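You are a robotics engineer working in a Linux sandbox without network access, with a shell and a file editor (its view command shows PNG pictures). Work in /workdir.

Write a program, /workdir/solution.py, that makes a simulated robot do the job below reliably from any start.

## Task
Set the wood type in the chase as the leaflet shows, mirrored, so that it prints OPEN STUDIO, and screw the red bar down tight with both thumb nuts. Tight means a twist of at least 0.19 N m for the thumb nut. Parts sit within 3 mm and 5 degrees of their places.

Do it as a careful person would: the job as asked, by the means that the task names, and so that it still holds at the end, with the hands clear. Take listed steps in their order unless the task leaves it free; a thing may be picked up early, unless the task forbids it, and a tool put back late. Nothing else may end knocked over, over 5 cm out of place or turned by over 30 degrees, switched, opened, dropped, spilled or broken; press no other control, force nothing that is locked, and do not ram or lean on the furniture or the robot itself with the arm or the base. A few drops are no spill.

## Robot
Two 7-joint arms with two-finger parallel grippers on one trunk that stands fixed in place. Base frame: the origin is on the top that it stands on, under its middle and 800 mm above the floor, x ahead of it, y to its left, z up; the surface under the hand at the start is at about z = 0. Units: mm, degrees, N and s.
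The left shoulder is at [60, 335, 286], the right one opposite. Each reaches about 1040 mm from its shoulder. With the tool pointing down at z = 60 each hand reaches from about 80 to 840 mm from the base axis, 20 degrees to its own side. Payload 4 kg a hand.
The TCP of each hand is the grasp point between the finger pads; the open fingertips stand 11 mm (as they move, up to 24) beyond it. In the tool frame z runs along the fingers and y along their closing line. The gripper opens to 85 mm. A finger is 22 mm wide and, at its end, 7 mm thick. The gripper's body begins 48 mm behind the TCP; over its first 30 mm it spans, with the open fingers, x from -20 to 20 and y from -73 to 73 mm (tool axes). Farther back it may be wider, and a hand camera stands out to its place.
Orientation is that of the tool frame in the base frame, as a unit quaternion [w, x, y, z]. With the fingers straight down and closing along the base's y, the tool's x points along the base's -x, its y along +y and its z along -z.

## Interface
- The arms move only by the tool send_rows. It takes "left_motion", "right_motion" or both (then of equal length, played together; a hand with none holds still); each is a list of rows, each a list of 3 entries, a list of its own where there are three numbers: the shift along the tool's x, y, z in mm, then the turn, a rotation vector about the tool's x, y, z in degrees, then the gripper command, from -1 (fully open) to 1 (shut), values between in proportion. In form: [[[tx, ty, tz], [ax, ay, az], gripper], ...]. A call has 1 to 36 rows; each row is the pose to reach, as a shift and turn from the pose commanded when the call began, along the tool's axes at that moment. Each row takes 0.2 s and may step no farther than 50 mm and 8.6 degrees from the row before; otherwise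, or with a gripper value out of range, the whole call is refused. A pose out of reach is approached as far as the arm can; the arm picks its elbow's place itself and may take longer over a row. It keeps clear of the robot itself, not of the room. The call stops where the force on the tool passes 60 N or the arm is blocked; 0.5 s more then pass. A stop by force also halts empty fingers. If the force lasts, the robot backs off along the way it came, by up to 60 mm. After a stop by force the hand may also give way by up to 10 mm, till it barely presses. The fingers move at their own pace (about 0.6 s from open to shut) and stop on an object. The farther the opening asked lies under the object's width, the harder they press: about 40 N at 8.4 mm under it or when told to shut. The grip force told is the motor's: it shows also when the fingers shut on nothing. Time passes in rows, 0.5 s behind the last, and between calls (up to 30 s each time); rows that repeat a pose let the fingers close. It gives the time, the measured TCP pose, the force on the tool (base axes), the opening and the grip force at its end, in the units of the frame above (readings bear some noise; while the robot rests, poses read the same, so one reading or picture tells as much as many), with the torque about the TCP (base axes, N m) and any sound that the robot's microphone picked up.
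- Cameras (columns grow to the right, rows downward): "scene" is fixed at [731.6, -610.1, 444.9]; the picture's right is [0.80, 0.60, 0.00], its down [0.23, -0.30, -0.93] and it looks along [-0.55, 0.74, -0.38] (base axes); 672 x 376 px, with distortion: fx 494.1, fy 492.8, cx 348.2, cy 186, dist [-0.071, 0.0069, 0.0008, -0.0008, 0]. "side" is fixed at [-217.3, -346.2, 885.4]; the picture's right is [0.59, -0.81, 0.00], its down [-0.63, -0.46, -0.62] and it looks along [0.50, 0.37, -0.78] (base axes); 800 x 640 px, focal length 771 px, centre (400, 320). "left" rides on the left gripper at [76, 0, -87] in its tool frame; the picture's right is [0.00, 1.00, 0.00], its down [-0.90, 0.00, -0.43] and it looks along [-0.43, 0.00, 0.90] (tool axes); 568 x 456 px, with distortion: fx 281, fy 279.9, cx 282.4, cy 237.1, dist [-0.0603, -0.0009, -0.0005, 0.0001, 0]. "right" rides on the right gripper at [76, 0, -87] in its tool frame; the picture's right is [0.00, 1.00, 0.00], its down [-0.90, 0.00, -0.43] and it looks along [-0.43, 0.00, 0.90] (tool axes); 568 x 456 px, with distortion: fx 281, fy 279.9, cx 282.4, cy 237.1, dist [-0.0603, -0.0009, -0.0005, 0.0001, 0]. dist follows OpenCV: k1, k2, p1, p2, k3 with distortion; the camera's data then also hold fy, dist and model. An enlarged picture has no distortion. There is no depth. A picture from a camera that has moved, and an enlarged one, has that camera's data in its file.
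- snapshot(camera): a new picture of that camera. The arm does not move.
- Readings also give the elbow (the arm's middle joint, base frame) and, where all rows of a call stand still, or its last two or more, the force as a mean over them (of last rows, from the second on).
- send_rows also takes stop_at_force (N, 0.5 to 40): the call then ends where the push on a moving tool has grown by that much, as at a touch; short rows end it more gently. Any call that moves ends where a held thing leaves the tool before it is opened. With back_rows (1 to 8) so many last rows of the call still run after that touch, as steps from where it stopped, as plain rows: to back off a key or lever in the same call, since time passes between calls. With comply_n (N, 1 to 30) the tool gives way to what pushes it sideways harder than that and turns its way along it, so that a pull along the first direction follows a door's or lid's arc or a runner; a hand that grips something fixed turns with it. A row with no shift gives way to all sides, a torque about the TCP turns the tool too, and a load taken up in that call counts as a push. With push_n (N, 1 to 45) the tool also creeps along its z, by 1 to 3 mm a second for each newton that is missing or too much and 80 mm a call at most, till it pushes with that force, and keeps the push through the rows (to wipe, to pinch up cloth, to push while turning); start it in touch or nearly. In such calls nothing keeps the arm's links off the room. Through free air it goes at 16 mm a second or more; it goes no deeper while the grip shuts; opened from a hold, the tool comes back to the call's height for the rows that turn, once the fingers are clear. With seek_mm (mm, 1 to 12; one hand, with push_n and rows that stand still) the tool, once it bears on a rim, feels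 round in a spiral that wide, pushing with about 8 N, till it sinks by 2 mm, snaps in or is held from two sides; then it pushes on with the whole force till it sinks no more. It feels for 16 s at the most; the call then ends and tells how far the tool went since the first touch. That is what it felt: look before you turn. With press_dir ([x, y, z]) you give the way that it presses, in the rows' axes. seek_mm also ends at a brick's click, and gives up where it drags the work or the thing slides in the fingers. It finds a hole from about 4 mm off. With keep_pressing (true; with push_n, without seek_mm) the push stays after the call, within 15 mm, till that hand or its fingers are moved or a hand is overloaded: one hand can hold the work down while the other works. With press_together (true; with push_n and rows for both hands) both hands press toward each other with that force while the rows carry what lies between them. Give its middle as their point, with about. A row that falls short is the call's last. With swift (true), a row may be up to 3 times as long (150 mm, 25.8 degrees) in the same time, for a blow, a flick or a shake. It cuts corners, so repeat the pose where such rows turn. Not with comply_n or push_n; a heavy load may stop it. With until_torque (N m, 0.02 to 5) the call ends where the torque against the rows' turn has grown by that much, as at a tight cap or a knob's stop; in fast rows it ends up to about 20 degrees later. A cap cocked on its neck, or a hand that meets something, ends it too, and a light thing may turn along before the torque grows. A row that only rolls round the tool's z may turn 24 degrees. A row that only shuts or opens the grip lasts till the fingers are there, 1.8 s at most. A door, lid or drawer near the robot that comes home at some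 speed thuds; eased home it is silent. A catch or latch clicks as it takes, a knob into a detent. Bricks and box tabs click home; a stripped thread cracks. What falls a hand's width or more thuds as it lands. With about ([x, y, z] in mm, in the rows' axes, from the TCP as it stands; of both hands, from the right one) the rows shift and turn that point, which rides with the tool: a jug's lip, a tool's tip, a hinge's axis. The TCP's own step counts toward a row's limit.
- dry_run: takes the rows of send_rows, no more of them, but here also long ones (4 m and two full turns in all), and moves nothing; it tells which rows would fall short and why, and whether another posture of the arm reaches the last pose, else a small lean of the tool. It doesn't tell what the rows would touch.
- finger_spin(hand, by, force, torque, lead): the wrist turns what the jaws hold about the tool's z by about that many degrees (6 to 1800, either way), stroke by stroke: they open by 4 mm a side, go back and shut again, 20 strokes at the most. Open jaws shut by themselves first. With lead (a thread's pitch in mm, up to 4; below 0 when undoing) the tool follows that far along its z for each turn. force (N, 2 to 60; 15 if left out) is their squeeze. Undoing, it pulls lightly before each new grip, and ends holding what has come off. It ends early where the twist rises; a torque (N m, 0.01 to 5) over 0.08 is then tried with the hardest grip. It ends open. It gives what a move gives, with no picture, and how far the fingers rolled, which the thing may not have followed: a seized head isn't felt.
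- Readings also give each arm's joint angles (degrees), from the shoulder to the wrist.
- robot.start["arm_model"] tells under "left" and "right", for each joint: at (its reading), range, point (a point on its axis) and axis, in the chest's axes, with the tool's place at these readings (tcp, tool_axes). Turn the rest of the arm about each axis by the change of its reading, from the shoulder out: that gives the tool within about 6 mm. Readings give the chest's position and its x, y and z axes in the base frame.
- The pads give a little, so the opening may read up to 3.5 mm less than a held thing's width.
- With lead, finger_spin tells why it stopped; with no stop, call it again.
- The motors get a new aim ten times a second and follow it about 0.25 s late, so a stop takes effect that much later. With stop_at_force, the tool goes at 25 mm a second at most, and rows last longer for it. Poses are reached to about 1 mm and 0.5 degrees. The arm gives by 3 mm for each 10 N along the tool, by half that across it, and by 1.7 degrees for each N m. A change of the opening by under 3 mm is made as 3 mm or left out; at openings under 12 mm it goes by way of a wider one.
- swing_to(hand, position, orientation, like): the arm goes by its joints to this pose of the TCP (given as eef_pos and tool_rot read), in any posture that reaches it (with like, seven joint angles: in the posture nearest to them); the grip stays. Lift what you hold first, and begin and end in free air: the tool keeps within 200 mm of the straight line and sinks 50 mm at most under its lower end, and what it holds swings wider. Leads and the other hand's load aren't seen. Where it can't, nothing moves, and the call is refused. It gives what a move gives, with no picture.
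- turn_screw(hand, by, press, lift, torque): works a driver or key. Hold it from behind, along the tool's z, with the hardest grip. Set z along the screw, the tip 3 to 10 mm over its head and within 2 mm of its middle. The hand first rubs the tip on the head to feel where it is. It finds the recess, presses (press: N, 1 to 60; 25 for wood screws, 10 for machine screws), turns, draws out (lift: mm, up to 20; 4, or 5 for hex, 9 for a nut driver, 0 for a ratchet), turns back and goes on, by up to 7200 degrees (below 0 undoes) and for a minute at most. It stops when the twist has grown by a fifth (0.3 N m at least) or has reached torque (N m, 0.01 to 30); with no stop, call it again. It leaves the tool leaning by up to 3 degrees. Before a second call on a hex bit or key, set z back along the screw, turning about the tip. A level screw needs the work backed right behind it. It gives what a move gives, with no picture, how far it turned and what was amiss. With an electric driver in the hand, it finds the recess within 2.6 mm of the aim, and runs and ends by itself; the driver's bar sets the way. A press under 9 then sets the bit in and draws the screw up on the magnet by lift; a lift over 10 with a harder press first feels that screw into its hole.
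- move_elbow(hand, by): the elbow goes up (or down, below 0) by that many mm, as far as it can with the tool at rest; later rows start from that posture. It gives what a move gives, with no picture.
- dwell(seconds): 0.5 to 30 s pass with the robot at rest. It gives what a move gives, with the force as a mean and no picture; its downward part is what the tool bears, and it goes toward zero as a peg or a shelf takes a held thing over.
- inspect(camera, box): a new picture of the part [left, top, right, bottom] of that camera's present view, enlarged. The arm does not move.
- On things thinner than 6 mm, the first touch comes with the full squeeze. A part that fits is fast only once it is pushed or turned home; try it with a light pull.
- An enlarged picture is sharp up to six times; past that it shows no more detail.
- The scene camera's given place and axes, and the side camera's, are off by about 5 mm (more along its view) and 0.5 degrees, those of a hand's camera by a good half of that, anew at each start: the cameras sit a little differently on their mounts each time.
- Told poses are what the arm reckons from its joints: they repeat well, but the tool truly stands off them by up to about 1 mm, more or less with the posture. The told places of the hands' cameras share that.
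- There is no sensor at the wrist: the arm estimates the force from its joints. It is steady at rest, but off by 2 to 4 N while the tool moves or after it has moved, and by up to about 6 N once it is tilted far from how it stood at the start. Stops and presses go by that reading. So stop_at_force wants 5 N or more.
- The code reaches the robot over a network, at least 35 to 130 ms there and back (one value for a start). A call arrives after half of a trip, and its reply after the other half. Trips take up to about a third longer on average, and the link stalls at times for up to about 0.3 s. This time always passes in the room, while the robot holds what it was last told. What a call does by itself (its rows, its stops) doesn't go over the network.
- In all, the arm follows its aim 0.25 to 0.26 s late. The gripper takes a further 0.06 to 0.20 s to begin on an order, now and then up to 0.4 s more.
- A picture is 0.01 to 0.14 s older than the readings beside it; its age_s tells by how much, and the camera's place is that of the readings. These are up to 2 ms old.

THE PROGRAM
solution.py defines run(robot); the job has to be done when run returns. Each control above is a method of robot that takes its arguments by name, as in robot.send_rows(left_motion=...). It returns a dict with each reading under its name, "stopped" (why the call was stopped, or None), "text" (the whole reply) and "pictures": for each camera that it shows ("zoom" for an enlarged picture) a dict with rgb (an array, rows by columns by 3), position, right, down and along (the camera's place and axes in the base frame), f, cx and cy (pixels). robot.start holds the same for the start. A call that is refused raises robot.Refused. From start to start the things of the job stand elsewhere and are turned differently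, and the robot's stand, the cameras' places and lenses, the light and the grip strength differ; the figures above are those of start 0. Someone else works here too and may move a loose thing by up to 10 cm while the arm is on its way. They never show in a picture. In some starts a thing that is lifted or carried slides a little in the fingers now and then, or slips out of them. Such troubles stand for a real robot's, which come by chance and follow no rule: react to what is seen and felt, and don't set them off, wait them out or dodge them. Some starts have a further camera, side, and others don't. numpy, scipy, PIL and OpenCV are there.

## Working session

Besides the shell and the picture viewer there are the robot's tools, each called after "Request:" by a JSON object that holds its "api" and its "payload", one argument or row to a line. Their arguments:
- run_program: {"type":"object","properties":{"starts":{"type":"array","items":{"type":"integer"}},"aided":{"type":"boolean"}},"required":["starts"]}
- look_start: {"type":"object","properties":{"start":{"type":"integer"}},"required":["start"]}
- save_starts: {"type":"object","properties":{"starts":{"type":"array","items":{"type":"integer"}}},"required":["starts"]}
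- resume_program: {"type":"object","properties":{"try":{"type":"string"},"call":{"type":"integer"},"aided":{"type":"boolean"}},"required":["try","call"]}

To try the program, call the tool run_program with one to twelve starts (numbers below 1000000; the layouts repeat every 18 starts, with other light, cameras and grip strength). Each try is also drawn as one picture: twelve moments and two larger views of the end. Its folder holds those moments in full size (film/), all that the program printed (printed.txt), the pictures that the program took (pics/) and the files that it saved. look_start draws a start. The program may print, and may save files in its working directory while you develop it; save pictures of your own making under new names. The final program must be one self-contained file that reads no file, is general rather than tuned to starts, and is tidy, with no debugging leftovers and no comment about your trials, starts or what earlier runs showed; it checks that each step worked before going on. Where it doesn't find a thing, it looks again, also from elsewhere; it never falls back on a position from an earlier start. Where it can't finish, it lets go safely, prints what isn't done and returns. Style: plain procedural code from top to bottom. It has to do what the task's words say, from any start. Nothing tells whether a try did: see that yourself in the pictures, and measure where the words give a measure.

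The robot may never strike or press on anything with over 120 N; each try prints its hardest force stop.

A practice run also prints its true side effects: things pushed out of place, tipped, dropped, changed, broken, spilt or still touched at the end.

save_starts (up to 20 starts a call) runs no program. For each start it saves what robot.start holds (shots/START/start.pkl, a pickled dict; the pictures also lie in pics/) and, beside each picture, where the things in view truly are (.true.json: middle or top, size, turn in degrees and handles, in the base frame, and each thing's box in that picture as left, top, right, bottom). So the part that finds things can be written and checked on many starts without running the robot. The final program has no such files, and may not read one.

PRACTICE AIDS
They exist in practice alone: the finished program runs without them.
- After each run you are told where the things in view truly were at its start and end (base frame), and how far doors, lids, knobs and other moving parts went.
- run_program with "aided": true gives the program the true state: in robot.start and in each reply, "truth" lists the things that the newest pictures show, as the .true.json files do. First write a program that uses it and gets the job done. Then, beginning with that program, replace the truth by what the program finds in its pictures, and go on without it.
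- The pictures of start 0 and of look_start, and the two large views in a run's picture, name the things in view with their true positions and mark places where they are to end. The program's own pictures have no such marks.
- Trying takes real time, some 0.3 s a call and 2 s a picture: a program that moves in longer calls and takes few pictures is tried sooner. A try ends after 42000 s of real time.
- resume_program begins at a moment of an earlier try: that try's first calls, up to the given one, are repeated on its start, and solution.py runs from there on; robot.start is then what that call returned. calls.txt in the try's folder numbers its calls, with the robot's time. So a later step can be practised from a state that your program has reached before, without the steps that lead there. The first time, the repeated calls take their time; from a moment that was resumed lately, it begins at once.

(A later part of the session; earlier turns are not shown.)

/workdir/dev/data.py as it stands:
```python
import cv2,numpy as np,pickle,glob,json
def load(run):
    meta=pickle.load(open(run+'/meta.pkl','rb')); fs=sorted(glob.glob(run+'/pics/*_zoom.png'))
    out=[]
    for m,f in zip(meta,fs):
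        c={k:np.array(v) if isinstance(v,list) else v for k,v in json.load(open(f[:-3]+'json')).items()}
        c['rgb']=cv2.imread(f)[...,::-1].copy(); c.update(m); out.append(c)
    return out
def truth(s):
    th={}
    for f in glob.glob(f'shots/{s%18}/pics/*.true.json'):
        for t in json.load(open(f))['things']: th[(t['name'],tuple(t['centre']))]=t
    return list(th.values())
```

Request:
{"api": "run_program", "payload": {
  "starts": [94,112,78,87,108,74]
}}

```text
start 94: the program ran to its end; ended at 2036 s after 1288 calls; force stops 0; side effects: none; picture: runs/036_start94/film.png
truly, at the start (base frame, mm): blank spacer middle [350.0, -251.0, 17.0], turned -89.0 degrees; letter o block middle [209.0, 150.0, 21.0], turned 44.0 degrees; letter p block middle [411.0, -212.0, 21.0], turned -153.0 degrees; letter e block middle [305.0, 224.0, 21.0], turned -94.0 degrees; letter n block middle [475.0, -289.0, 18.0], turned 4.0 degrees; blank spacer middle [194.0, -344.0, 14.0], turned 131.0 degrees; letter s block middle [298.0, -427.0, 12.0], turned -153.0 degrees; letter t block middle [490.0, 213.0, 14.0], turned -9.0 degrees; letter u block middle [407.0, -321.0, 21.0], turned -112.0 degrees; letter d block middle [201.0, -210.0, 20.0], turned -69.0 degrees; letter i block middle [321.0, 179.0, 21.0], turned 89.0 degrees; letter o block middle [215.0, 239.0, 21.0], turned 11.0 degrees; spacing strip middle [435.0, -50.0, 17.0], turned -90.0 degrees; red foot bar middle [417.0, 162.0, 14.0], turned -90.0 degrees; thumb nut middle [321.0, 336.0, 7.0], turned -145.0 degrees; thumb nut middle [333.0, -312.0, 16.0], turned 138.0 degrees
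truly, at the end (base frame, mm): blank spacer middle [353.0, -120.0, 20.0], turned -90.0 degrees; letter o block middle [353.0, -92.0, 24.0], turned 90.0 degrees; letter p block middle [353.0, -60.0, 24.0], turned -90.0 degrees; letter e block middle [353.0, -30.0, 24.0], turned -90.0 degrees; letter n block middle [353.0, -1.0, 24.0], turned 90.0 degrees; blank spacer middle [352.0, 28.0, 20.0], turned 90.0 degrees; letter s block middle [298.0, -427.0, 12.0], turned -153.0 degrees; letter t block middle [490.0, 213.0, 14.0], turned -9.0 degrees; letter u block middle [407.0, -321.0, 21.0], turned -112.0 degrees; letter d block middle [200.0, -210.0, 20.0], turned -69.0 degrees; letter i block middle [321.0, 179.0, 21.0], turned 89.0 degrees; letter o block middle [215.0, 239.0, 21.0], turned 11.0 degrees; spacing strip middle [467.0, -38.0, 48.0], turned 0.0 degrees; red foot bar middle [417.0, 162.0, 14.0], turned -90.0 degrees; thumb nut middle [321.0, 336.0, 7.0], turned -145.0 degrees; thumb nut middle [333.0, -312.0, 16.0], turned 138.0 degrees
Not done: strip, S, T, O, I, D, U, bar, nut, nut

start 112: the program ran to its end; ended at 1822 s after 976 calls; force stops 0; side effects: none; picture: runs/036_start112/film.png
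truly, at the start (base frame, mm): blank spacer middle [350.0, -251.0, 17.0], turned -89.0 degrees; letter o block middle [209.0, 150.0, 21.0], turned 44.0 degrees; letter p block middle [411.0, -212.0, 21.0], turned -153.0 degrees; letter e block middle [305.0, 224.0, 21.0], turned -94.0 degrees; letter n block middle [475.0, -289.0, 18.0], turned 4.0 degrees; blank spacer middle [194.0, -344.0, 14.0], turned 131.0 degrees; letter s block middle [298.0, -427.0, 12.0], turned -153.0 degrees; letter t block middle [490.0, 213.0, 14.0], turned -9.0 degrees; letter u block middle [407.0, -321.0, 21.0], turned -112.0 degrees; letter d block middle [201.0, -210.0, 20.0], turned -69.0 degrees; letter i block middle [321.0, 179.0, 21.0], turned 89.0 degrees; letter o block middle [215.0, 239.0, 21.0], turned 11.0 degrees; spacing strip middle [435.0, -50.0, 17.0], turned -90.0 degrees; red foot bar middle [417.0, 162.0, 14.0], turned -90.0 degrees; thumb nut middle [321.0, 336.0, 7.0], turned -145.0 degrees; thumb nut middle [333.0, -312.0, 16.0], turned 138.0 degrees
truly, at the end (base frame, mm): blank spacer middle [352.0, -124.0, 20.0], turned -89.0 degrees; letter o block middle [351.0, -96.0, 24.0], turned 91.0 degrees; letter p block middle [351.0, -62.0, 24.0], turned -89.0 degrees; letter e block middle [351.0, -33.0, 24.0], turned -89.0 degrees; letter n block middle [351.0, -4.0, 24.0], turned 91.0 degrees; blank spacer middle [350.0, 24.0, 20.0], turned 91.0 degrees; letter s block middle [297.0, -121.0, 24.0], turned -89.0 degrees; letter t block middle [296.0, -92.0, 24.0], turned -90.0 degrees; letter u block middle [296.0, -61.0, 24.0], turned -90.0 degrees; letter d block middle [296.0, -29.0, 24.0], turned -90.0 degrees; letter i block middle [296.0, -6.0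, 24.0], turned 90.0 degrees; letter o block middle [295.0, 17.0, 24.0], turned 90.0 degrees; spacing strip middle [323.0, -50.0, 20.0], turned -90.0 degrees; red foot bar middle [250.0, -51.0, 16.0], turned -90.0 degrees; thumb nut middle [239.0, -7.0, 27.0], turned -152.0 degrees; thumb nut middle [240.0, -95.0, 27.0], turned 135.0 degrees
The type is set and both nuts are tight.

start 78: the program ran to its end; ended at 2456 s after 1803 calls; force stops 0; side effects: none; picture: runs/036_start78/film.png
truly, at the start (base frame, mm): blank spacer middle [475.0, -179.0, 14.0], turned -114.0 degrees; letter o block middle [265.0, 262.0, 21.0], turned -69.0 degrees; letter p block middle [348.0, -107.0, 21.0], turned -146.0 degrees; letter e block middle [283.0, 184.0, 21.0], turned 178.0 degrees; letter n block middle [415.0, -160.0, 21.0], turned -90.0 degrees; blank spacer middle [250.0, -277.0, 12.0], turned -66.0 degrees; letter s block middle [190.0, -167.0, 17.0], turned -64.0 degrees; letter t block middle [350.0, 239.0, 21.0], turned -118.0 degrees; letter u block middle [398.0, -222.0, 21.0], turned -60.0 degrees; letter d block middle [262.0, -157.0, 21.0], turned 19.0 degrees; letter i block middle [331.0, 196.0, 21.0], turned -90.0 degrees; letter o block middle [247.0, 324.0, 21.0], turned -90.0 degrees; spacing strip middle [435.0, 50.0, 17.0], turned -90.0 degrees; red foot bar middle [417.0, 262.0, 14.0], turned -90.0 degrees; thumb nut middle [331.0, 324.0, 16.0], turned -90.0 degrees; thumb nut middle [399.0, -75.0, 16.0], turned 83.0 degrees
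truly, at the end (base frame, mm): blank spacer middle [353.0, -24.0, 20.0], turned -90.0 degrees; letter o block middle [353.0, 4.0, 24.0], turned -90.0 degrees; letter p block middle [353.0, 37.0, 24.0], turned -90.0 degrees; letter e block middle [353.0, 67.0, 24.0], turned -90.0 degrees; letter n block middle [353.0, 96.0, 24.0], turned -90.0 degrees; blank spacer middle [352.0, 124.0, 20.0], turned -90.0 degrees; letter s block middle [298.0, -20.0, 24.0], turned -90.0 degrees; letter t block middle [298.0, 8.0, 24.0], turned -90.0 degrees; letter u block middle [298.0, 38.0, 24.0], turned -90.0 degrees; letter d block middle [298.0, 70.0, 24.0], turned -90.0 degrees; letter i block middle [298.0, 93.0, 24.0], turned -90.0 degrees; letter o block middle [297.0, 117.0, 24.0], turned -90.0 degrees; spacing strip middle [325.0, 50.0, 20.0], turned 90.0 degrees; red foot bar middle [256.0, 50.0, 30.0], turned 90.0 degrees; thumb nut middle [331.0, 324.0, 16.0], turned -90.0 degrees; thumb nut middle [410.0, -79.0, 16.0], turned 97.0 degrees
Not done: bar, nut, nut

start 87: the program ran to its end; ended at 1878 s after 996 calls; force stops 0; side effects: none; picture: runs/036_start87/film.png
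truly, at the start (base frame, mm): blank spacer middle [354.0, 3.0, 17.0], turned 145.0 degrees; letter o block middle [171.0, 376.0, 21.0], turned 20.0 degrees; letter p block middle [268.0, 15.0, 21.0], turned 138.0 degrees; letter e block middle [202.0, 280.0, 21.0], turned 108.0 degrees; letter n block middle [413.0, -111.0, 21.0], turned -28.0 degrees; blank spacer middle [141.0, -153.0, 14.0], turned 115.0 degrees; letter s block middle [125.0, 15.0, 12.0], turned -121.0 degrees; letter t block middle [299.0, 363.0, 21.0], turned 109.0 degrees; letter u block middle [349.0, -119.0, 21.0], turned 59.0 degrees; letter d block middle [219.0, -61.0, 21.0], turned -59.0 degrees; letter i block middle [421.0, 496.0, 12.0], turned -142.0 degrees; letter o block middle [228.0, 443.0, 21.0], turned 10.0 degrees; spacing strip middle [385.0, 150.0, 17.0], turned -90.0 degrees; red foot bar middle [367.0, 362.0, 14.0], turned -90.0 degrees; thumb nut middle [304.0, 514.0, 7.0], turned -16.0 degrees; thumb nut middle [362.0, -56.0, 16.0], turned 104.0 degrees
truly, at the end (base frame, mm): blank spacer middle [302.0, 75.0, 20.0], turned 90.0 degrees; letter o block middle [302.0, 103.0, 24.0], turned 90.0 degrees; letter p block middle [302.0, 137.0, 24.0], turned -90.0 degrees; letter e block middle [302.0, 166.0, 24.0], turned -90.0 degrees; letter n block middle [302.0, 196.0, 24.0], turned -90.0 degrees; blank spacer middle [302.0, 223.0, 20.0], turned -90.0 degrees; letter s block middle [247.0, 79.0, 24.0], turned -90.0 degrees; letter t block middle [246.0, 108.0, 24.0], turned -90.0 degrees; letter u block middle [246.0, 139.0, 24.0], turned -90.0 degrees; letter d block middle [247.0, 171.0, 24.0], turned -90.0 degrees; letter i block middle [247.0, 194.0, 24.0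], turned -90.0 degrees; letter o block middle [247.0, 217.0, 24.0], turned -90.0 degrees; spacing strip middle [274.0, 149.0, 20.0], turned -90.0 degrees; red foot bar middle [201.0, 150.0, 16.0], turned -90.0 degrees; thumb nut middle [190.0, 194.0, 27.0], turned -34.0 degrees; thumb nut middle [190.0, 106.0, 27.0], turned 104.0 degrees
The type is set and both nuts are tight.

start 108: the program ran to its end; ended at 1920 s after 963 calls; force stops 0; side effects: none; picture: runs/036_start108/film.png
truly, at the start (base frame, mm): blank spacer middle [344.0, -52.0, 17.0], turned 132.0 degrees; letter o block middle [140.0, 306.0, 17.0], turned -4.0 degrees; letter p block middle [284.0, -61.0, 21.0], turned 101.0 degrees; letter e block middle [224.0, 261.0, 21.0], turned -63.0 degrees; letter n block middle [378.0, -145.0, 21.0], turned -74.0 degrees; blank spacer middle [173.0, -252.0, 8.0], turned 175.0 degrees; letter s block middle [74.0, -160.0, 12.0], turned 57.0 degrees; letter t block middle [281.0, 310.0, 21.0], turned -90.0 degrees; letter u block middle [400.0, -75.0, 21.0], turned -164.0 degrees; letter d block middle [170.0, -129.0, 21.0], turned -12.0 degrees; letter i block middle [441.0, 298.0, 7.0], turned -142.0 degrees; letter o block middle [217.0, 396.0, 21.0], turned -99.0 degrees; spacing strip middle [385.0, 100.0, 17.0], turned -90.0 degrees; red foot bar middle [367.0, 312.0, 14.0], turned -90.0 degrees; thumb nut middle [291.0, 255.0, 16.0], turned -103.0 degrees; thumb nut middle [319.0, -189.0, 16.0], turned -69.0 degrees
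truly, at the end (base frame, mm): blank spacer middle [302.0, 26.0, 20.0], turned 90.0 degrees; letter o block middle [302.0, 54.0, 24.0], turned -90.0 degrees; letter p block middle [302.0, 87.0, 24.0], turned -90.0 degrees; letter e block middle [302.0, 117.0, 24.0], turned -90.0 degrees; letter n block middle [302.0, 146.0, 24.0], turned -90.0 degrees; blank spacer middle [302.0, 174.0, 20.0], turned 90.0 degrees; letter s block middle [246.0, 30.0, 24.0], turned 90.0 degrees; letter t block middle [246.0, 59.0, 24.0], turned -90.0 degrees; letter u block middle [246.0, 89.0, 24.0], turned -89.0 degrees; letter d block middle [247.0, 122.0, 24.0], turned -90.0 degrees; letter i block middle [247.0, 144.0, 24.0], turned -90.0 degrees; letter o block middle [246.0, 168.0, 24.0], turned -90.0 degrees; spacing strip middle [274.0, 100.0, 20.0], turned -90.0 degrees; red foot bar middle [201.0, 100.0, 16.0], turned -90.0 degrees; thumb nut middle [190.0, 56.0, 27.0], turned -127.0 degrees; thumb nut middle [190.0, 144.0, 27.0], turned -75.0 degrees
The type is set and both nuts are tight.

start 74: the program ran to its end; ended at 1643 s after 886 calls; force stops 0; side effects: none; picture: runs/036_start74/film.png
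truly, at the start (base frame, mm): blank spacer middle [311.0, -178.0, 17.0], turned -2.0 degrees; letter o block middle [211.0, 226.0, 21.0], turned 167.0 degrees; letter p block middle [331.0, -96.0, 21.0], turned -90.0 degrees; letter e block middle [283.0, 196.0, 21.0], turned 178.0 degrees; letter n block middle [430.0, -109.0, 21.0], turned 64.0 degrees; blank spacer middle [147.0, -264.0, 8.0], turned -79.0 degrees; letter s block middle [243.0, -133.0, 21.0], turned 141.0 degrees; letter t block middle [484.0, 304.0, 12.0], turned 178.0 degrees; letter u block middle [411.0, -246.0, 21.0], turned 33.0 degrees; letter d block middle [88.0, -87.0, 12.0], turned 69.0 degrees; letter i block middle [354.0, 174.0, 21.0], turned 89.0 degrees; letter o block middle [271.0, 345.0, 21.0], turned -117.0 degrees; spacing strip middle [435.0, 50.0, 17.0], turned -90.0 degrees; red foot bar middle [417.0, 262.0, 14.0], turned -90.0 degrees; thumb nut middle [352.0, 265.0, 16.0], turned -76.0 degrees; thumb nut middle [315.0, -252.0, 16.0], turned 79.0 degrees
truly, at the end (base frame, mm): blank spacer middle [352.0, -23.0, 20.0], turned -90.0 degrees; letter o block middle [351.0, 5.0, 24.0], turned 90.0 degrees; letter p block middle [351.0, 39.0, 24.0], turned -90.0 degrees; letter e block middle [351.0, 67.0, 24.0], turned -90.0 degrees; letter n block middle [351.0, 97.0, 24.0], turned 90.0 degrees; blank spacer middle [350.0, 124.0, 20.0], turned -90.0 degrees; letter s block middle [296.0, -20.0, 24.0], turned 90.0 degrees; letter t block middle [296.0, 8.0, 24.0], turned -90.0 degrees; letter u block middle [296.0, 38.0, 24.0], turned -90.0 degrees; letter d block middle [295.0, 72.0, 24.0], turned -89.0 degrees; letter i block middle [295.0, 94.0, 24.0], turned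 90.0 degrees; letter o block middle [295.0, 118.0, 24.0], turned -90.0 degrees; spacing strip middle [323.0, 50.0, 20.0], turned -90.0 degrees; red foot bar middle [250.0, 50.0, 16.0], turned -89.0 degrees; thumb nut middle [239.0, 94.0, 27.0], turned -73.0 degrees; thumb nut middle [240.0, 6.0, 27.0], turned 73.0 degrees
The type is set and both nuts are tight.
```

View /workdir/runs/036_start94/film.png

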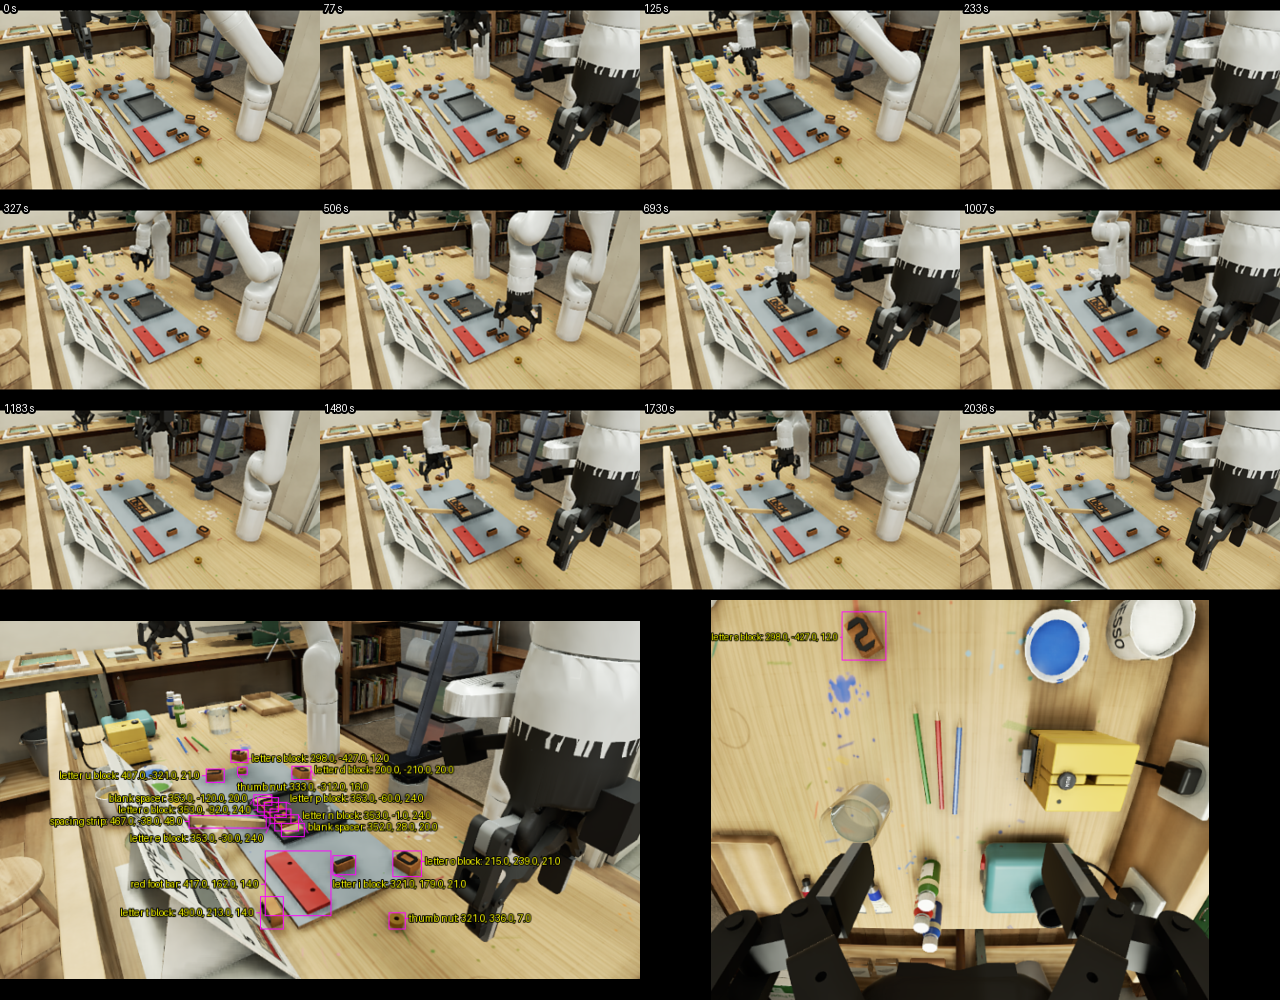

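View /workdir/runs/036_start78/film.png

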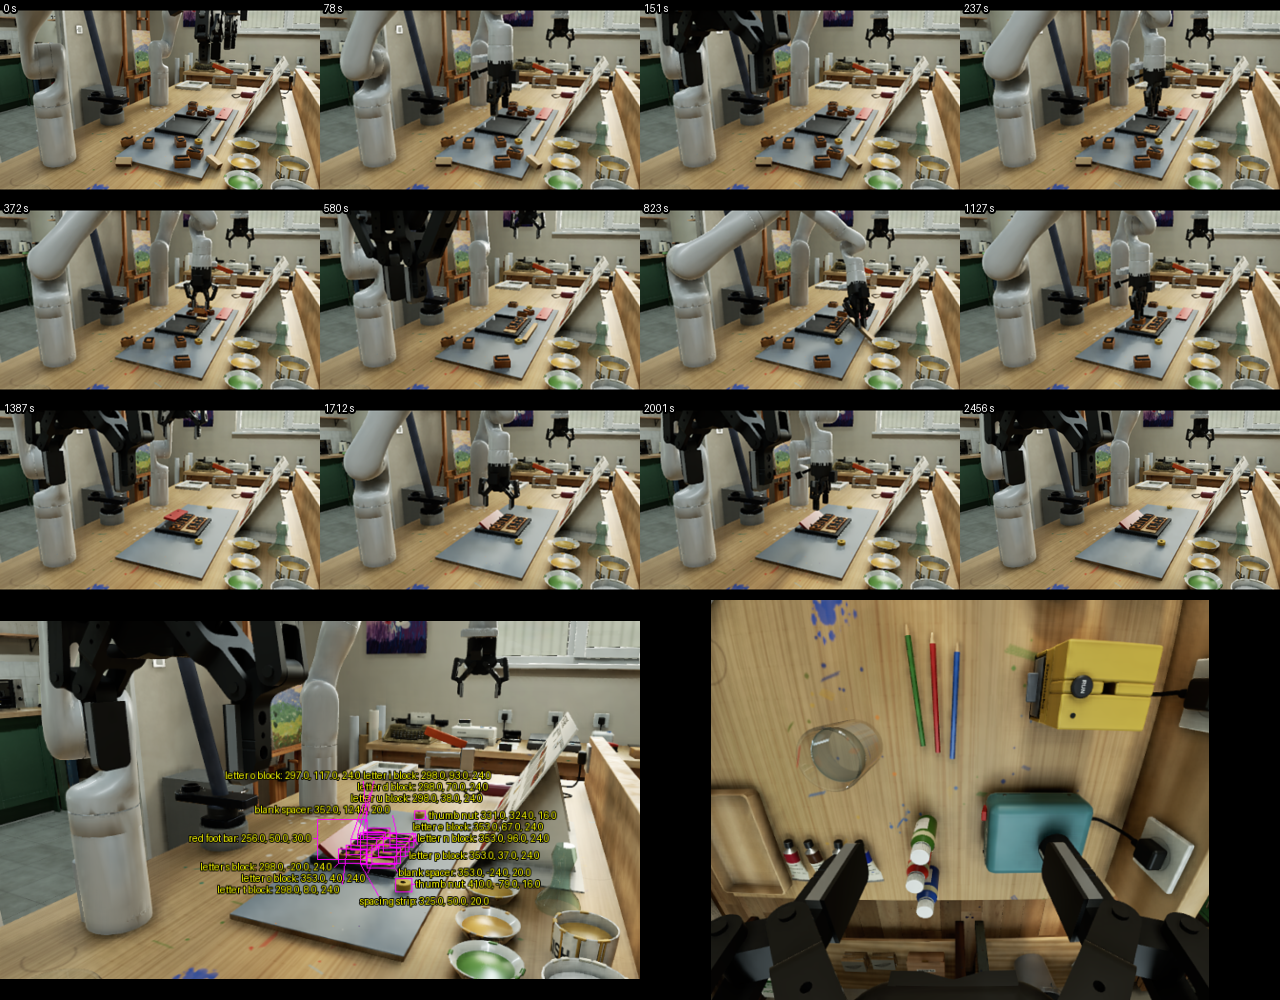

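```bash
cd /workdir; ls runs/036_start94 runs/036_start78; ls runs/036_start94/pics | wc -l; ls runs/036_start78/pics | wc -l; cat src/80_hands.py
```

```text
runs/036_start78:
calls.txt
film
film.png
pics
printed.txt
solution.py

runs/036_start94:
calls.txt
film
film.png
pics
printed.txt
solution.py
1052
1480


# ---------------------------------------------------------------- handling

def rise(job, hand, height=LIFT):
    straight(job, hand, shift(z=height) @ tool_pose(job, hand), 15)


def feel(job, hand, goal, force=7, step=3):
    """Moves slowly toward a pose till the tool meets something. Gives how far it stays short."""
    straight(job, hand, goal, step, stop_at_force=force)
    return apart(tool_pose(job, hand), goal)[0]


def reach_for(job, part, hand, grasp, opening):
    """Brings the open fingers round a part, after a last look at it. Tells whether they got there."""
    marks, others = MARKS[part["kind"]], screens(job, part)
    use(job, hand)
    if not go(job, hand, part["pose"] @ grasp @ shift(z=-HOVER), opening):
        return False
    views = [close_up(job, hand, part["pose"][:3, 3], view_radius(part["kind"]))]
    pose = refit(job, views, marks, part["pose"], others, LEVEL)
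    note("   reach", part["kind"], hand, match(job, views, marks, pose, others), (pose - part["pose"])[:2, 3], opening)
    if match(job, views, marks, pose, others) < 0.5:
        return False
    part["pose"] = pose
    settle(job, hand, pose @ grasp @ shift(z=-HOVER))
    if feel(job, hand, pose @ grasp, 8, 5) > 1.5:
        straight(job, hand, pose @ grasp @ shift(z=-HOVER))
        return False
    settle(job, hand, pose @ grasp)
    return True


def pick_up(job, part, hand, grasp, width, opening):
    """Grips a part and lifts it. Tells whether the fingers have shut on it. Three empty grips mean it isn't there."""
    if reach_for(job, part, hand, grasp, opening):
        set_fingers(job, hand, SHUT)
        note("   gripped", width, finger_gap(job, hand), job["reading"][hand + "_force"])
        if -4.5 < finger_gap(job, hand) - width < 2.5:
            job["held"] = {"hand": hand, "part": part, "kind": part["kind"], "pose": inverse(grasp), "width": width}
            part["misses"] = 0
            lose(part)
            rise(job, hand)
            return True
        part["misses"] += finger_gap(job, hand) < 3
        set_fingers(job, hand, opening)
        straight(job, hand, tool_pose(job, hand) @ shift(z=-HOVER))
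    job["failed"].append((hand, part["pose"] @ grasp))
    if part["misses"] == 3:
        part["misses"] = 0
        refute(job, part)
    return False


def holding(job):
    return finger_gap(job, job["held"]["hand"]) > job["held"]["width"] / 2


def load_pose(job):
    return tool_pose(job, job["held"]["hand"]) @ job["held"]["pose"]


def follow_load(job, view):
    """Fits anew how the part in the hand lies. It may slide and turn between the pads: the more, the less likely.

    Only edges count, since a face that is seen aslant takes on the colour of what it mirrors.
    """
    held = job["held"]
    tool, marks = tool_pose(job, held["hand"]), MARKS[held["kind"]]
    marks, shifts = marks[marks[:, 15] == 0], np.array(list(product(range(-7, 8), range(-3, 4)))) @ tool[:3, :2].T
    guesses = []
    for z, angle in product((0, -3, 3, 6, 9), range(-24, 25, 4)):
        doubt = 0.03 + 0.05 * bool(z or angle) + 0.006 * abs(angle) + 0.002 * abs(z)
        score, guess = best_of(job, [view], marks, [tool @ twist((0, 0, z, 0, angle, 0)) @ held["pose"]], shifts, 0.7)
        guesses.append((doubt - score, doubt, guess))
    fits = []
    for _, doubt, guess in [(0, 0, load_pose(job)), *sorted(guesses, key=lambda entry: entry[0])[:3]]:
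        pose = refine(job, [view], marks, guess, (), (0.1, 0.1, 0.7, 100, 0.7, 0.3), (1.5, 1, 0.7, 0.5), tool[:3, :3])
        fits.append((match(job, [view], marks, pose) - doubt, inverse(tool) @ pose))
    score, pose = max(fits, key=lambda fit: fit[0])
    note("   load", np.array([fit[0] for fit in fits]), show(pose @ inverse(held["pose"])))
    if score > 0.25:
        held["pose"] = pose


def look_ahead(job, goal):
    """From beside a goal, takes a look at the part in the hand and at what lies about the goal."""
    hand, radius = job["held"]["hand"], view_radius(job["held"]["kind"])
    view = close_up(job, hand, (goal[:3, 3] + load_pose(job)[:3, 3]) / 2, radius + 10)
    follow_load(job, view)
    if over_chase(job, goal):
        half = np.array(SIZES[job["held"]["kind"]]) / 2 + 1
        view["solids"].append((load_pose(job), -half, half))
        follow_chase(job, [view])
        for part in contents(job):
            if in_sight(job, [view], part):
                score, pose = fit_again(job, [view], part, (0.5, 0.5, 100, 100, 100, 0.5))
                part["pose"] = pose if score > 0.6 else part["pose"]


def choose_goal(job, slot, lay, margin):
    """Where the part in the hand goes: whether into its slot, and the tool's poses for that; or None."""
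    held = job["held"]
    balls = obstacles(job, held["hand"])
    for final, goals in goal_groups(job, held["part"], slot, lay):
        for goal in sorted(goals, key=lambda goal: apart(goal[0], load_pose(job))[1]):
            tools = lowering(job, held["hand"], balls, held, goal, final, margin)
            if tools is not None:
                return final, *tools
    return None


def let_go(job):
    """Opens the fingers a little and lifts them clear. The part is then thought to lie under where it was held."""
    held, pose = job["held"], load_pose(job)
    points = outline(held["kind"], pose)
    held["part"]["pose"] = shift(z=-max((points[:, 2] - ground(job, points)).min(), 0)) @ pose
    if not holding(job):
        note("   SLIPPED", held["kind"], pose[:3, 3])
        lose(held["part"])
    job["held"] = None
    set_fingers(job, held["hand"], held["width"] + 6)
    rise(job, held["hand"])


def set_down_here(job):
    """Lowers the part in the hand till it touches, and lets it go."""
    hand, points = job["held"]["hand"], outline(job["held"]["kind"], load_pose(job))
    if holding(job):
        feel(job, hand, shift(z=-points[:, 2].min()) @ tool_pose(job, hand))
    let_go(job)


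def lower(job, landing):
    """Lowers the part in the hand, taking aim just above the type's height. Tells whether it got all the way down."""
    held = job["held"]
    hand, bottom = held["hand"], outline(held["kind"], landing @ held["pose"])[:, 2].min()
    entry = shift(z=FLOOR + SIZES["O"][2] + 3 - bottom) @ landing
    if not straight(job, hand, shift(z=LIFT) @ landing) or feel(job, hand, entry, step=5) > 2.5:
        return False
    settle(job, hand, entry)
    note("   landing", held["kind"], show(inverse(job["chase"]) @ landing @ held["pose"]))
    return feel(job, hand, landing, step=2.5) < 2.5


def put_down(job, slot):
    """Carries the part in the hand into its slot, or else to open ground. Tells if it is a nut, held on its stud."""
    hand, lay = job["held"]["hand"], load_pose(job)
    for attempt, aside in enumerate([(0, 0), (0, 0), (0.5, 0.6), (-0.5, -0.6), (0, 0), (0, 0), (0, 0)]):
        if attempt == 4 and slot is not None:
            slot = None
            reopen(job)
        aim = choose_goal(job, slot, lay, 1) if holding(job) else None
        if aim is None:
            break
        above = shift(z=LIFT) @ aim[1]
        beside = frame(p=-45 * above[:3, 0] * (1, 1, 0)) @ above
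        if not any(holding(job) and go(job, hand, stand) for stand in (beside, above)):
            slot = None
            continue
        look_ahead(job, aim[1] @ job["held"]["pose"])
        way = choose_goal(job, slot, lay, 0.5)
        if way is None or max(apart(way[1], aim[1])) > 25:
            continue
        final, landing, release = way
        if lower(job, shift(*aside) @ landing) and holding(job):
            if final and job["held"]["kind"] == "nut":
                return True
            if final:
                feel(job, hand, shift(*aside, tool_pose(job, hand)[2, 3] - landing[2, 3]) @ release, 15)
            let_go(job)
            return False
        if holding(job):
            job["room"] = job["room"] if final else np.vstack([job["room"], (*load_pose(job)[:2, 3], 15)])
            rise(job, hand, above[2, 3] - tool_pose(job, hand)[2, 3])
    if holding(job):
        go(job, hand, lay @ inverse(job["held"]["pose"]))
    set_down_here(job)
    return False


def start_thread(job, hand):
    """Presses the nut in the hand lightly on its thread and turns it on. Tells whether it then withstands a pull."""
    for angle in (np.clip(-30 - joint_angles(job, hand)[6], 0, 120), -110):
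        axis = load_pose(job)[:3, 3]
        straight(job, hand, frame(turn(Z, angle), axis) @ frame(p=-axis) @ tool_pose(job, hand), push_n=6)
    before = tool_pose(job, hand)
    straight(job, hand, shift(z=3.5) @ before, 1)
    risen = tool_pose(job, hand)[2, 3] - before[2, 3]
    note("   thread", before[2, 3], risen, job["reading"][hand + "_force"], joint_angles(job, hand)[6])
    straight(job, hand, shift(z=-3.5) @ tool_pose(job, hand), 1)
    return risen < 1 and holding(job)


def spin(job, hand, part, slot):
    """Screws down the nut between the fingers, by four turns or till it is tight, and lifts the fingers clear."""
    before = tool_pose(job, hand)
    job["reading"] = job["robot"].finger_spin(hand=hand, by=1500, force=15, torque=TIGHT, lead=PITCH)
    sunk = before[2, 3] - tool_pose(job, hand)[2, 3]
    note("   spin", job["reading"]["stopped"], job["reading"].get("fingers rolled"), job["reading"].get("sound"), sunk)
    slot["tight"] = "rose to the torque" in (job["reading"]["stopped"] or "")
    part.update(pose=shift(z=-sunk) @ part["pose"], sure=False)
    set_fingers(job, hand, SIZES["nut"][0] + 14)
    rise(job, hand)
    go(job, hand, shift(z=LIFT) @ before)


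def move(job, part, slot, skews=(0,)):
    """Takes a part toward its slot, or with no slot out of the way. Tells whether there was a way to try."""
    part["faced"] = [part["pose"][:3, 2], *part["faced"][:2]]
    clear_room(job)
    way = plan(job, part, slot, skews)
    if way is not None and pick_up(job, part, *way) and put_down(job, slot):
        if any(start_thread(job, way[0]) for _ in range(2)):
            part["pose"], job["held"] = load_pose(job), None
            spin(job, way[0], part, slot)
        else:
            rise(job, way[0])
            put_down(job, None)
    return way is not None


def free_pose(job, poses, opening, but=None):
    """A hand and one of the poses, such that the hand can come down into it; the hand at work first. Or None."""
    for hand in sorted(HANDS, key=lambda hand: tool_pose(job, hand)[2, 3]):
        balls = obstacles(job, hand, but)
        for T in sorted(poses, key=lambda T: apart(T, tool_pose(job, hand))[1]):
            if all(within_reach(job, hand, balls, T @ shift(z=-back), opening, 1) for back in (0, 20, HOVER)):
                return hand, T
    return None


def point_at(job, part, tips, yaws):
    """Brings shut fingers 4 mm above the first of some points at a part that they reach. Gives the hand, or None."""
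    for tip in tips:
        way = free_pose(job, [frame(turn(Z, yaw) @ DOWN, tip) @ shift(z=-finger_tip(SHUT)) for yaw in yaws], SHUT, part)
        if way is not None:
            hand, start = way[0], shift(z=4) @ way[1]
            use(job, hand)
            if go(job, hand, shift(z=HOVER) @ start, SHUT):
                settle(job, hand, shift(z=HOVER) @ start)
                if feel(job, hand, start, 7, 5) < 2:
                    settle(job, hand, start)
                    return hand
                rise(job, hand)
            break
    return None


def nudge(job, hand, offset):
    """Moves the tool gently by an offset, or till it meets something."""
    feel(job, hand, frame(p=offset) @ tool_pose(job, hand), 6, 1)
    note("   stroke", offset, job["reading"][hand + "_force"])


def top_of(part, place):
    """The point on top of a part at which a fingertip comes down over a place."""
    points = outline(part["kind"], part["pose"])
    distances = norm(points[:, :2] - place[:2], axis=1)
    return (*place[:2], points[distances < distances.min() + 11, 2].max())


def push(job, part, direction, travel):
    """Pushes a part in the chase home with shut fingers: down on its highest end, or from behind."""
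    points, middle = outline(part["kind"], part["pose"]), part["pose"][:3, 3]
    if direction[2] < 0:
        tips = [top_of(part, middle + k * (points[points[:, 2].argmax()] - middle)) for k in (0.75, 0.6, 0)]
        hand, legs = point_at(job, part, tips, heading(job["chase"]) + np.array([0, 180])), [(travel + 7) * direction]
    else:
        back = ((middle - points) @ direction).max() + 3
        gap = back - SIZES[part["kind"]][np.abs(direction @ part["pose"][:3, :3]).argmax()] / 2
        tip = (*(middle - (back + 11) * direction)[:2], FLOOR + 4)
        hand = point_at(job, part, [tip], np.degrees(np.arctan2(direction[1], direction[0])) + np.array([0, 180]))
        legs = [-4 * Z, (gap + travel + 1) * direction, -5 * direction]
    if hand is not None:
        for leg in legs:
            nudge(job, hand, leg)
        rise(job, hand)
        part.update(pose=frame(p=travel * direction) @ part["pose"], sure=False)


def drag(job, part):
    """Draws a part a little toward the most open side, with shut fingers pressing on its top."""
    things = KDTree(standing_things(job, part, 1)[:, :2])
    points, middle = outline(part["kind"], part["pose"]), part["pose"][:3, 3]
    yaw = max(range(0, 360, 15), key=lambda yaw: sum(
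        things.query((points + way * turn(Z, yaw) @ X)[:, :2])[0].min() for way in (5, 15, 25)))
    direction = turn(Z, yaw) @ X
    tips = [top_of(part, middle + ahead * direction) for ahead in (0, 3, 6, 9)]
    hand = point_at(job, part, tips, (yaw + 90, yaw - 90)) or point_at(job, part, tips, range(0, 360, 30))
    if hand is not None:
        nudge(job, hand, -9 * Z)
        send(job, hand, [tool_pose(job, hand)] * 5, push_n=8)
        straight(job, hand, frame(p=25 * direction) @ tool_pose(job, hand), 1.5, push_n=8)
        rise(job, hand)
        part.update(pose=frame(p=20 * direction) @ part["pose"], sure=False)


def screw(job, part, slot):
    """Puts the fingers round a nut that sits on its stud, and screws it on."""
    place, width = part["pose"][:3, 3], SIZES["nut"][0]
    part["pose"] = frame(p=place)
    poses = [frame(turn(Z, yaw) @ DOWN, place - 2.5 * Z) @ shift(z=-finger_tip(width)) for yaw in range(0, 360, 45)]
    way = free_pose(job, poses, width + 10, part)
    if way is not None and reach_for(job, part, way[0], inverse(part["pose"]) @ way[1], width + 10):
        spin(job, way[0], part, slot)
```

```bash
cd /workdir && cat dev/events.py dev/resurveys.py dev/sheet.py; head -5 runs/036_start78/calls.txt; ls runs/036_start78/pics | tail -4; cat dev/lib.py
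```

```text
import sys,glob,cv2,numpy as np
def sheet(events,out):
    rows=[]
    for run,i in events:
        fs=sorted(glob.glob('/workdir/runs/%s/pics/*_zoom.png'%run),key=lambda f:int(f.split('/')[-1].split('_')[0])); row=[]
        for k in range(i-6,i):
            im=cv2.resize(cv2.imread(fs[k]),(250,200),interpolation=cv2.INTER_AREA); cv2.putText(im,'%s #%d'%(run[9:],k),(3,14),0,.5,(0,255,255),2); row.append(im)
        rows.append(np.hstack(row))
    cv2.imwrite('/workdir/tmp/'+out,np.vstack(rows))
sheet([('032_start59',88),('032_start94',139),('033_start66',98),('033_start66',183)],'ev_a.png')
sheet([('032_start60',i) for i in (94,124,160,186,228)],'ev_b.png')
sheet([('033_start69',i) for i in (102,147,199,267)],'ev_c.png')
import sys,glob,json,numpy as np
for run in sorted(glob.glob('/workdir/runs/03[23]_start*')):
    fs=sorted(glob.glob(run+'/pics/*_zoom.json'),key=lambda f:int(f.split('/')[-1].split('_')[0]))
    J=[json.load(open(f)) for f in fs]; f0=min(j['f'] for j in J)
    wide=[i for i,j in enumerate(J) if j['f']<f0*1.05 and j['position'][2]>400]
    firsts=[i for k,i in enumerate(wide) if k==0 or i-wide[k-1]>4]
    print(run.split('/')[-1],len(J),[(i,sum(1 for w in wide if i<=w<([x for x in firsts if x>i]+[9999])[0])) for i in firsts])
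import sys; sys.path.insert(0,'dev')
from data import *
def sheet(ims, cols, w):
    ims=[cv2.resize(i,(w,int(w*ims[0].shape[0]/ims[0].shape[1])),interpolation=cv2.INTER_AREA) for i in ims]
    while len(ims)%cols: ims.append(np.zeros_like(ims[0]))
    return np.vstack([np.hstack(ims[i:i+cols]) for i in range(0,len(ims),cols)])
if __name__=='__main__':
    vs=load(sys.argv[1]); cv2.imwrite('tmp/a.png',sheet([v['rgb'][...,::-1] for v in vs if v['tag']==sys.argv[2]],4,480))
    print([(v['tag'],v['rgb'].shape,round(v['f'])) for v in vs[:5]+vs[24:27]])
1 1.6 s send_rows
2 3.0 s send_rows
3 5.2 s move_elbow
4 8.5 s send_rows
5 12.5 s send_rows
998_zoom.json
998_zoom.png
999_zoom.json
999_zoom.png
import glob,sys,time,pickle,json
sys.path.insert(0,'/workdir/dev')
for _f in sorted(glob.glob('/workdir/src/*.py')): exec(compile(open(_f).read(),_f,'exec'))
np.set_printoptions(precision=2,suppress=True,linewidth=200)
from data import load,truth
from sheet import sheet
RUNS={int(r.split('start')[1]):r for r in glob.glob('/workdir/runs/01[012]_start*')}
def kind_of(name):
    if name.startswith('letter'): return name.split()[1].upper()
    return name.split()[-1]
_MARKS=MARKS
def offline(s):
    job=dict(marks=_MARKS,mounts={h:np.eye(4) for h in HANDS})
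    views=[]
    for p in load(RUNS[s]):
        v=make_view(p,p['hand'],p['tool'],p['opening']); v['rgb']=p['rgb']; v['tag']=p['tag']; v['q']=p['q']; v['tool']=p['tool']; views.append(v)
    return job,views
def true_chase(s):
    c=[t for t in truth(s) if 'strip' in t['name']][0]['centre']; return shift(c[0]-63-68.5,c[1],12)
def true_pose(t): return frame(turn(Z,t['yaw']),t['centre'])
def overlay(job,v,things,k=1,solids=[]):
    im=cv2.resize(v['rgb'][...,::-1],None,fx=k,fy=k,interpolation=cv2.INTER_CUBIC)
    for kind,pose in things:
        m=shown_marks(job,v,job['marks'][kind],pose,solids); m=m[m[:,15]==0]
        for p in pixels(v,apply(inverse(camera(job,v))@pose,m[:,:3])): cv2.circle(im,tuple((((p+.5)*k-.5)*16).astype(int)),12,(0,255,0),-1,cv2.LINE_AA,4)
    return im
def crop(job,v,im,P,half,size=300):
    k=im.shape[1]/v['rgb'].shape[1]; c=apply(inverse(camera(job,v)),P); u=(pixels(v,c)+.5)*k; r=half*v['f']/c[2]*k
    return cv2.warpAffine(im,np.array([[2*r/size,0,u[0]-r],[0,2*r/size,u[1]-r]]),(size,size),flags=cv2.INTER_LINEAR|cv2.WARP_INVERSE_MAP)
CELLS=grid(600,64)+(280,20,0); CELLS=CELLS[abs(CELLS[:,0]-280)<270]
VERBOSE=[False]
def note(*a):
    if VERBOSE[0]: print(*[round(float(x),2) if isinstance(x,(float,np.floating)) else x for x in a],flush=True)
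def show(T): return np.r_[T[:3,3],turn_vector(T[:3,:3])]
KINDS=[*LINES[0],*LINES[1],'strip','bar','nut','nut']
def from_run(run,upto=None):
    """job (state at the last picture) and views of a run"""
    data=load(run); last=data[-1 if upto is None else upto]; s=int(run.split('start')[1])
    start=pickle.load(open('/workdir/shots/%d/start.pkl'%(s%18),'rb'))
    class R: pass
    R.start=start
    job=dict(marks=_MARKS,mounts=last['mounts'],chase=last['chase'],parts=[dict(kind=k,pose=None,sure=False) for k in KINDS],false=[],held=None,robot=R,reading=start,room=np.zeros((0,3)))
    views=[]
    for p in data:
        v=make_view(p,p['hand'],p['tool'],p['opening']); v.update({k:p[k] for k in ('rgb','tag','q','tool','parts','held','chase')}); views.append(v)
        for y in (-335,335): v['solids'].append((frame(p=(60,y,286)),-np.r_[42,42,286],np.full(3,42)))
    return job,views,s
def true_parts(s):
    out=[]
    for t in truth(s):
        k=kind_of(t['name']) if 'centre' in t else None
        if k in KINDS: out.append((k,np.array(t['centre']),t['yaw']))
    return out
_META={}
def at(run,idx):
    """job as it was at picture idx[-1], and these views (indices from 0)"""
    if run not in _META: _META[run]=pickle.load(open(run+'/meta.pkl','rb')),sorted(glob.glob(run+'/pics/*_zoom.png'),key=lambda f:int(f.split('/')[-1].split('_')[0]))
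    meta,fs=_META[run]; last=meta[idx[-1]]; s=int(run.split('start')[1])
    start=pickle.load(open('/workdir/shots/%d/start.pkl'%(s%18),'rb'))
    class R: pass
    R.start=start
    job=dict(marks=_MARKS,mounts=last['mounts'],chase=last['chase'],board=last.get('board',last['chase']),parts=[{'seen':True,'faced':[],'misses':0,**p} for p in last['parts']],clues=[],false=[],failed=[],held=last['held'] and dict(last['held']),robot=R,reading=dict(start),room=np.float64(next((m['room'] for m in meta[idx[-1]::-1] if m.get('room') is not None),np.zeros((0,3)))),slots=make_slots(),leaflet=np.float64(next((m['leaflet'] for m in meta[idx[-1]::-1] if m.get('leaflet') is not None),np.zeros((0,3)))))
    q=Rotation.from_matrix(last['tool'][:3,:3]).as_quat(); h=last['hand']
    job['reading'].update({h+'_eef_pos':last['tool'][:3,3],h+'_tool_rot':[q[3],*q[:3]],h+'_finger_gap':last['opening'],**{a+'_joint angles':last['q'][a] for a in HANDS}})
    views=[]
    for i in idx:
        p={k:np.array(v) if isinstance(v,list) else v for k,v in json.load(open(fs[i][:-3]+'json')).items()}; p['rgb']=cv2.imread(fs[i])[...,::-1].copy(); m=meta[i]
        v=make_view(p,m['hand'],m['tool'],m['opening']); v.update(rgb=p['rgb'],tool=m['tool'],tag=m['tag']); views.append(v)
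    return job,views
SURVEYS=[r for r in sorted(glob.glob('/workdir/runs/01[4-9]_start*')+glob.glob('/workdir/runs/02[3-9]_start*')+glob.glob('/workdir/runs/0[3-9]?_start*')) if '025_' not in r and len(glob.glob(r+'/pics/*_zoom.png'))>56 and glob.glob(r+'/meta.pkl')]
def surveyed(run):
    """calibrated job without parts, the first survey's views, and the true parts"""
    at(run,[0]); meta=_META[run][0]; n=next(i for i,m in enumerate(meta) if m['tag']=='close')
    k=next((i for i,m in enumerate(meta) if any(p['pose'] is not None for p in m['parts'])),len(meta)-1)
    job,_=at(run,[k]); _,views=at(run,list(range(n))); del _META[run]
    job['parts']=[dict(kind=k,pose=None,sure=False,place=None,seen=False,faced=[]) for k in KINDS]
    for v in views:
        del v['rgb']
        for y in (-335,335): v['solids'].append((frame(p=(60,y,286)),-np.r_[42,42,286],np.full(3,42)))
    return job,views,true_parts(int(run.split('start')[1])%18)
def topmap(balls,P,half,extra=(),size=520):
    im=np.full((size,size,3),255,np.uint8); k=size/2/half
    uv=lambda p:(int(size/2-(p[1]-P[1])*k),int(size/2-(p[0]-P[0])*k))
    for b in balls[np.argsort(-balls[:,2])]:
        c=cv2.applyColorMap(np.uint8([[np.clip(b[2]*2,0,255)]]),cv2.COLORMAP_JET)[0,0].tolist(); cv2.circle(im,uv(b),2,c,-1)
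    for p in extra: cv2.circle(im,uv(p),1,(0,0,0),-1)
    return im
```

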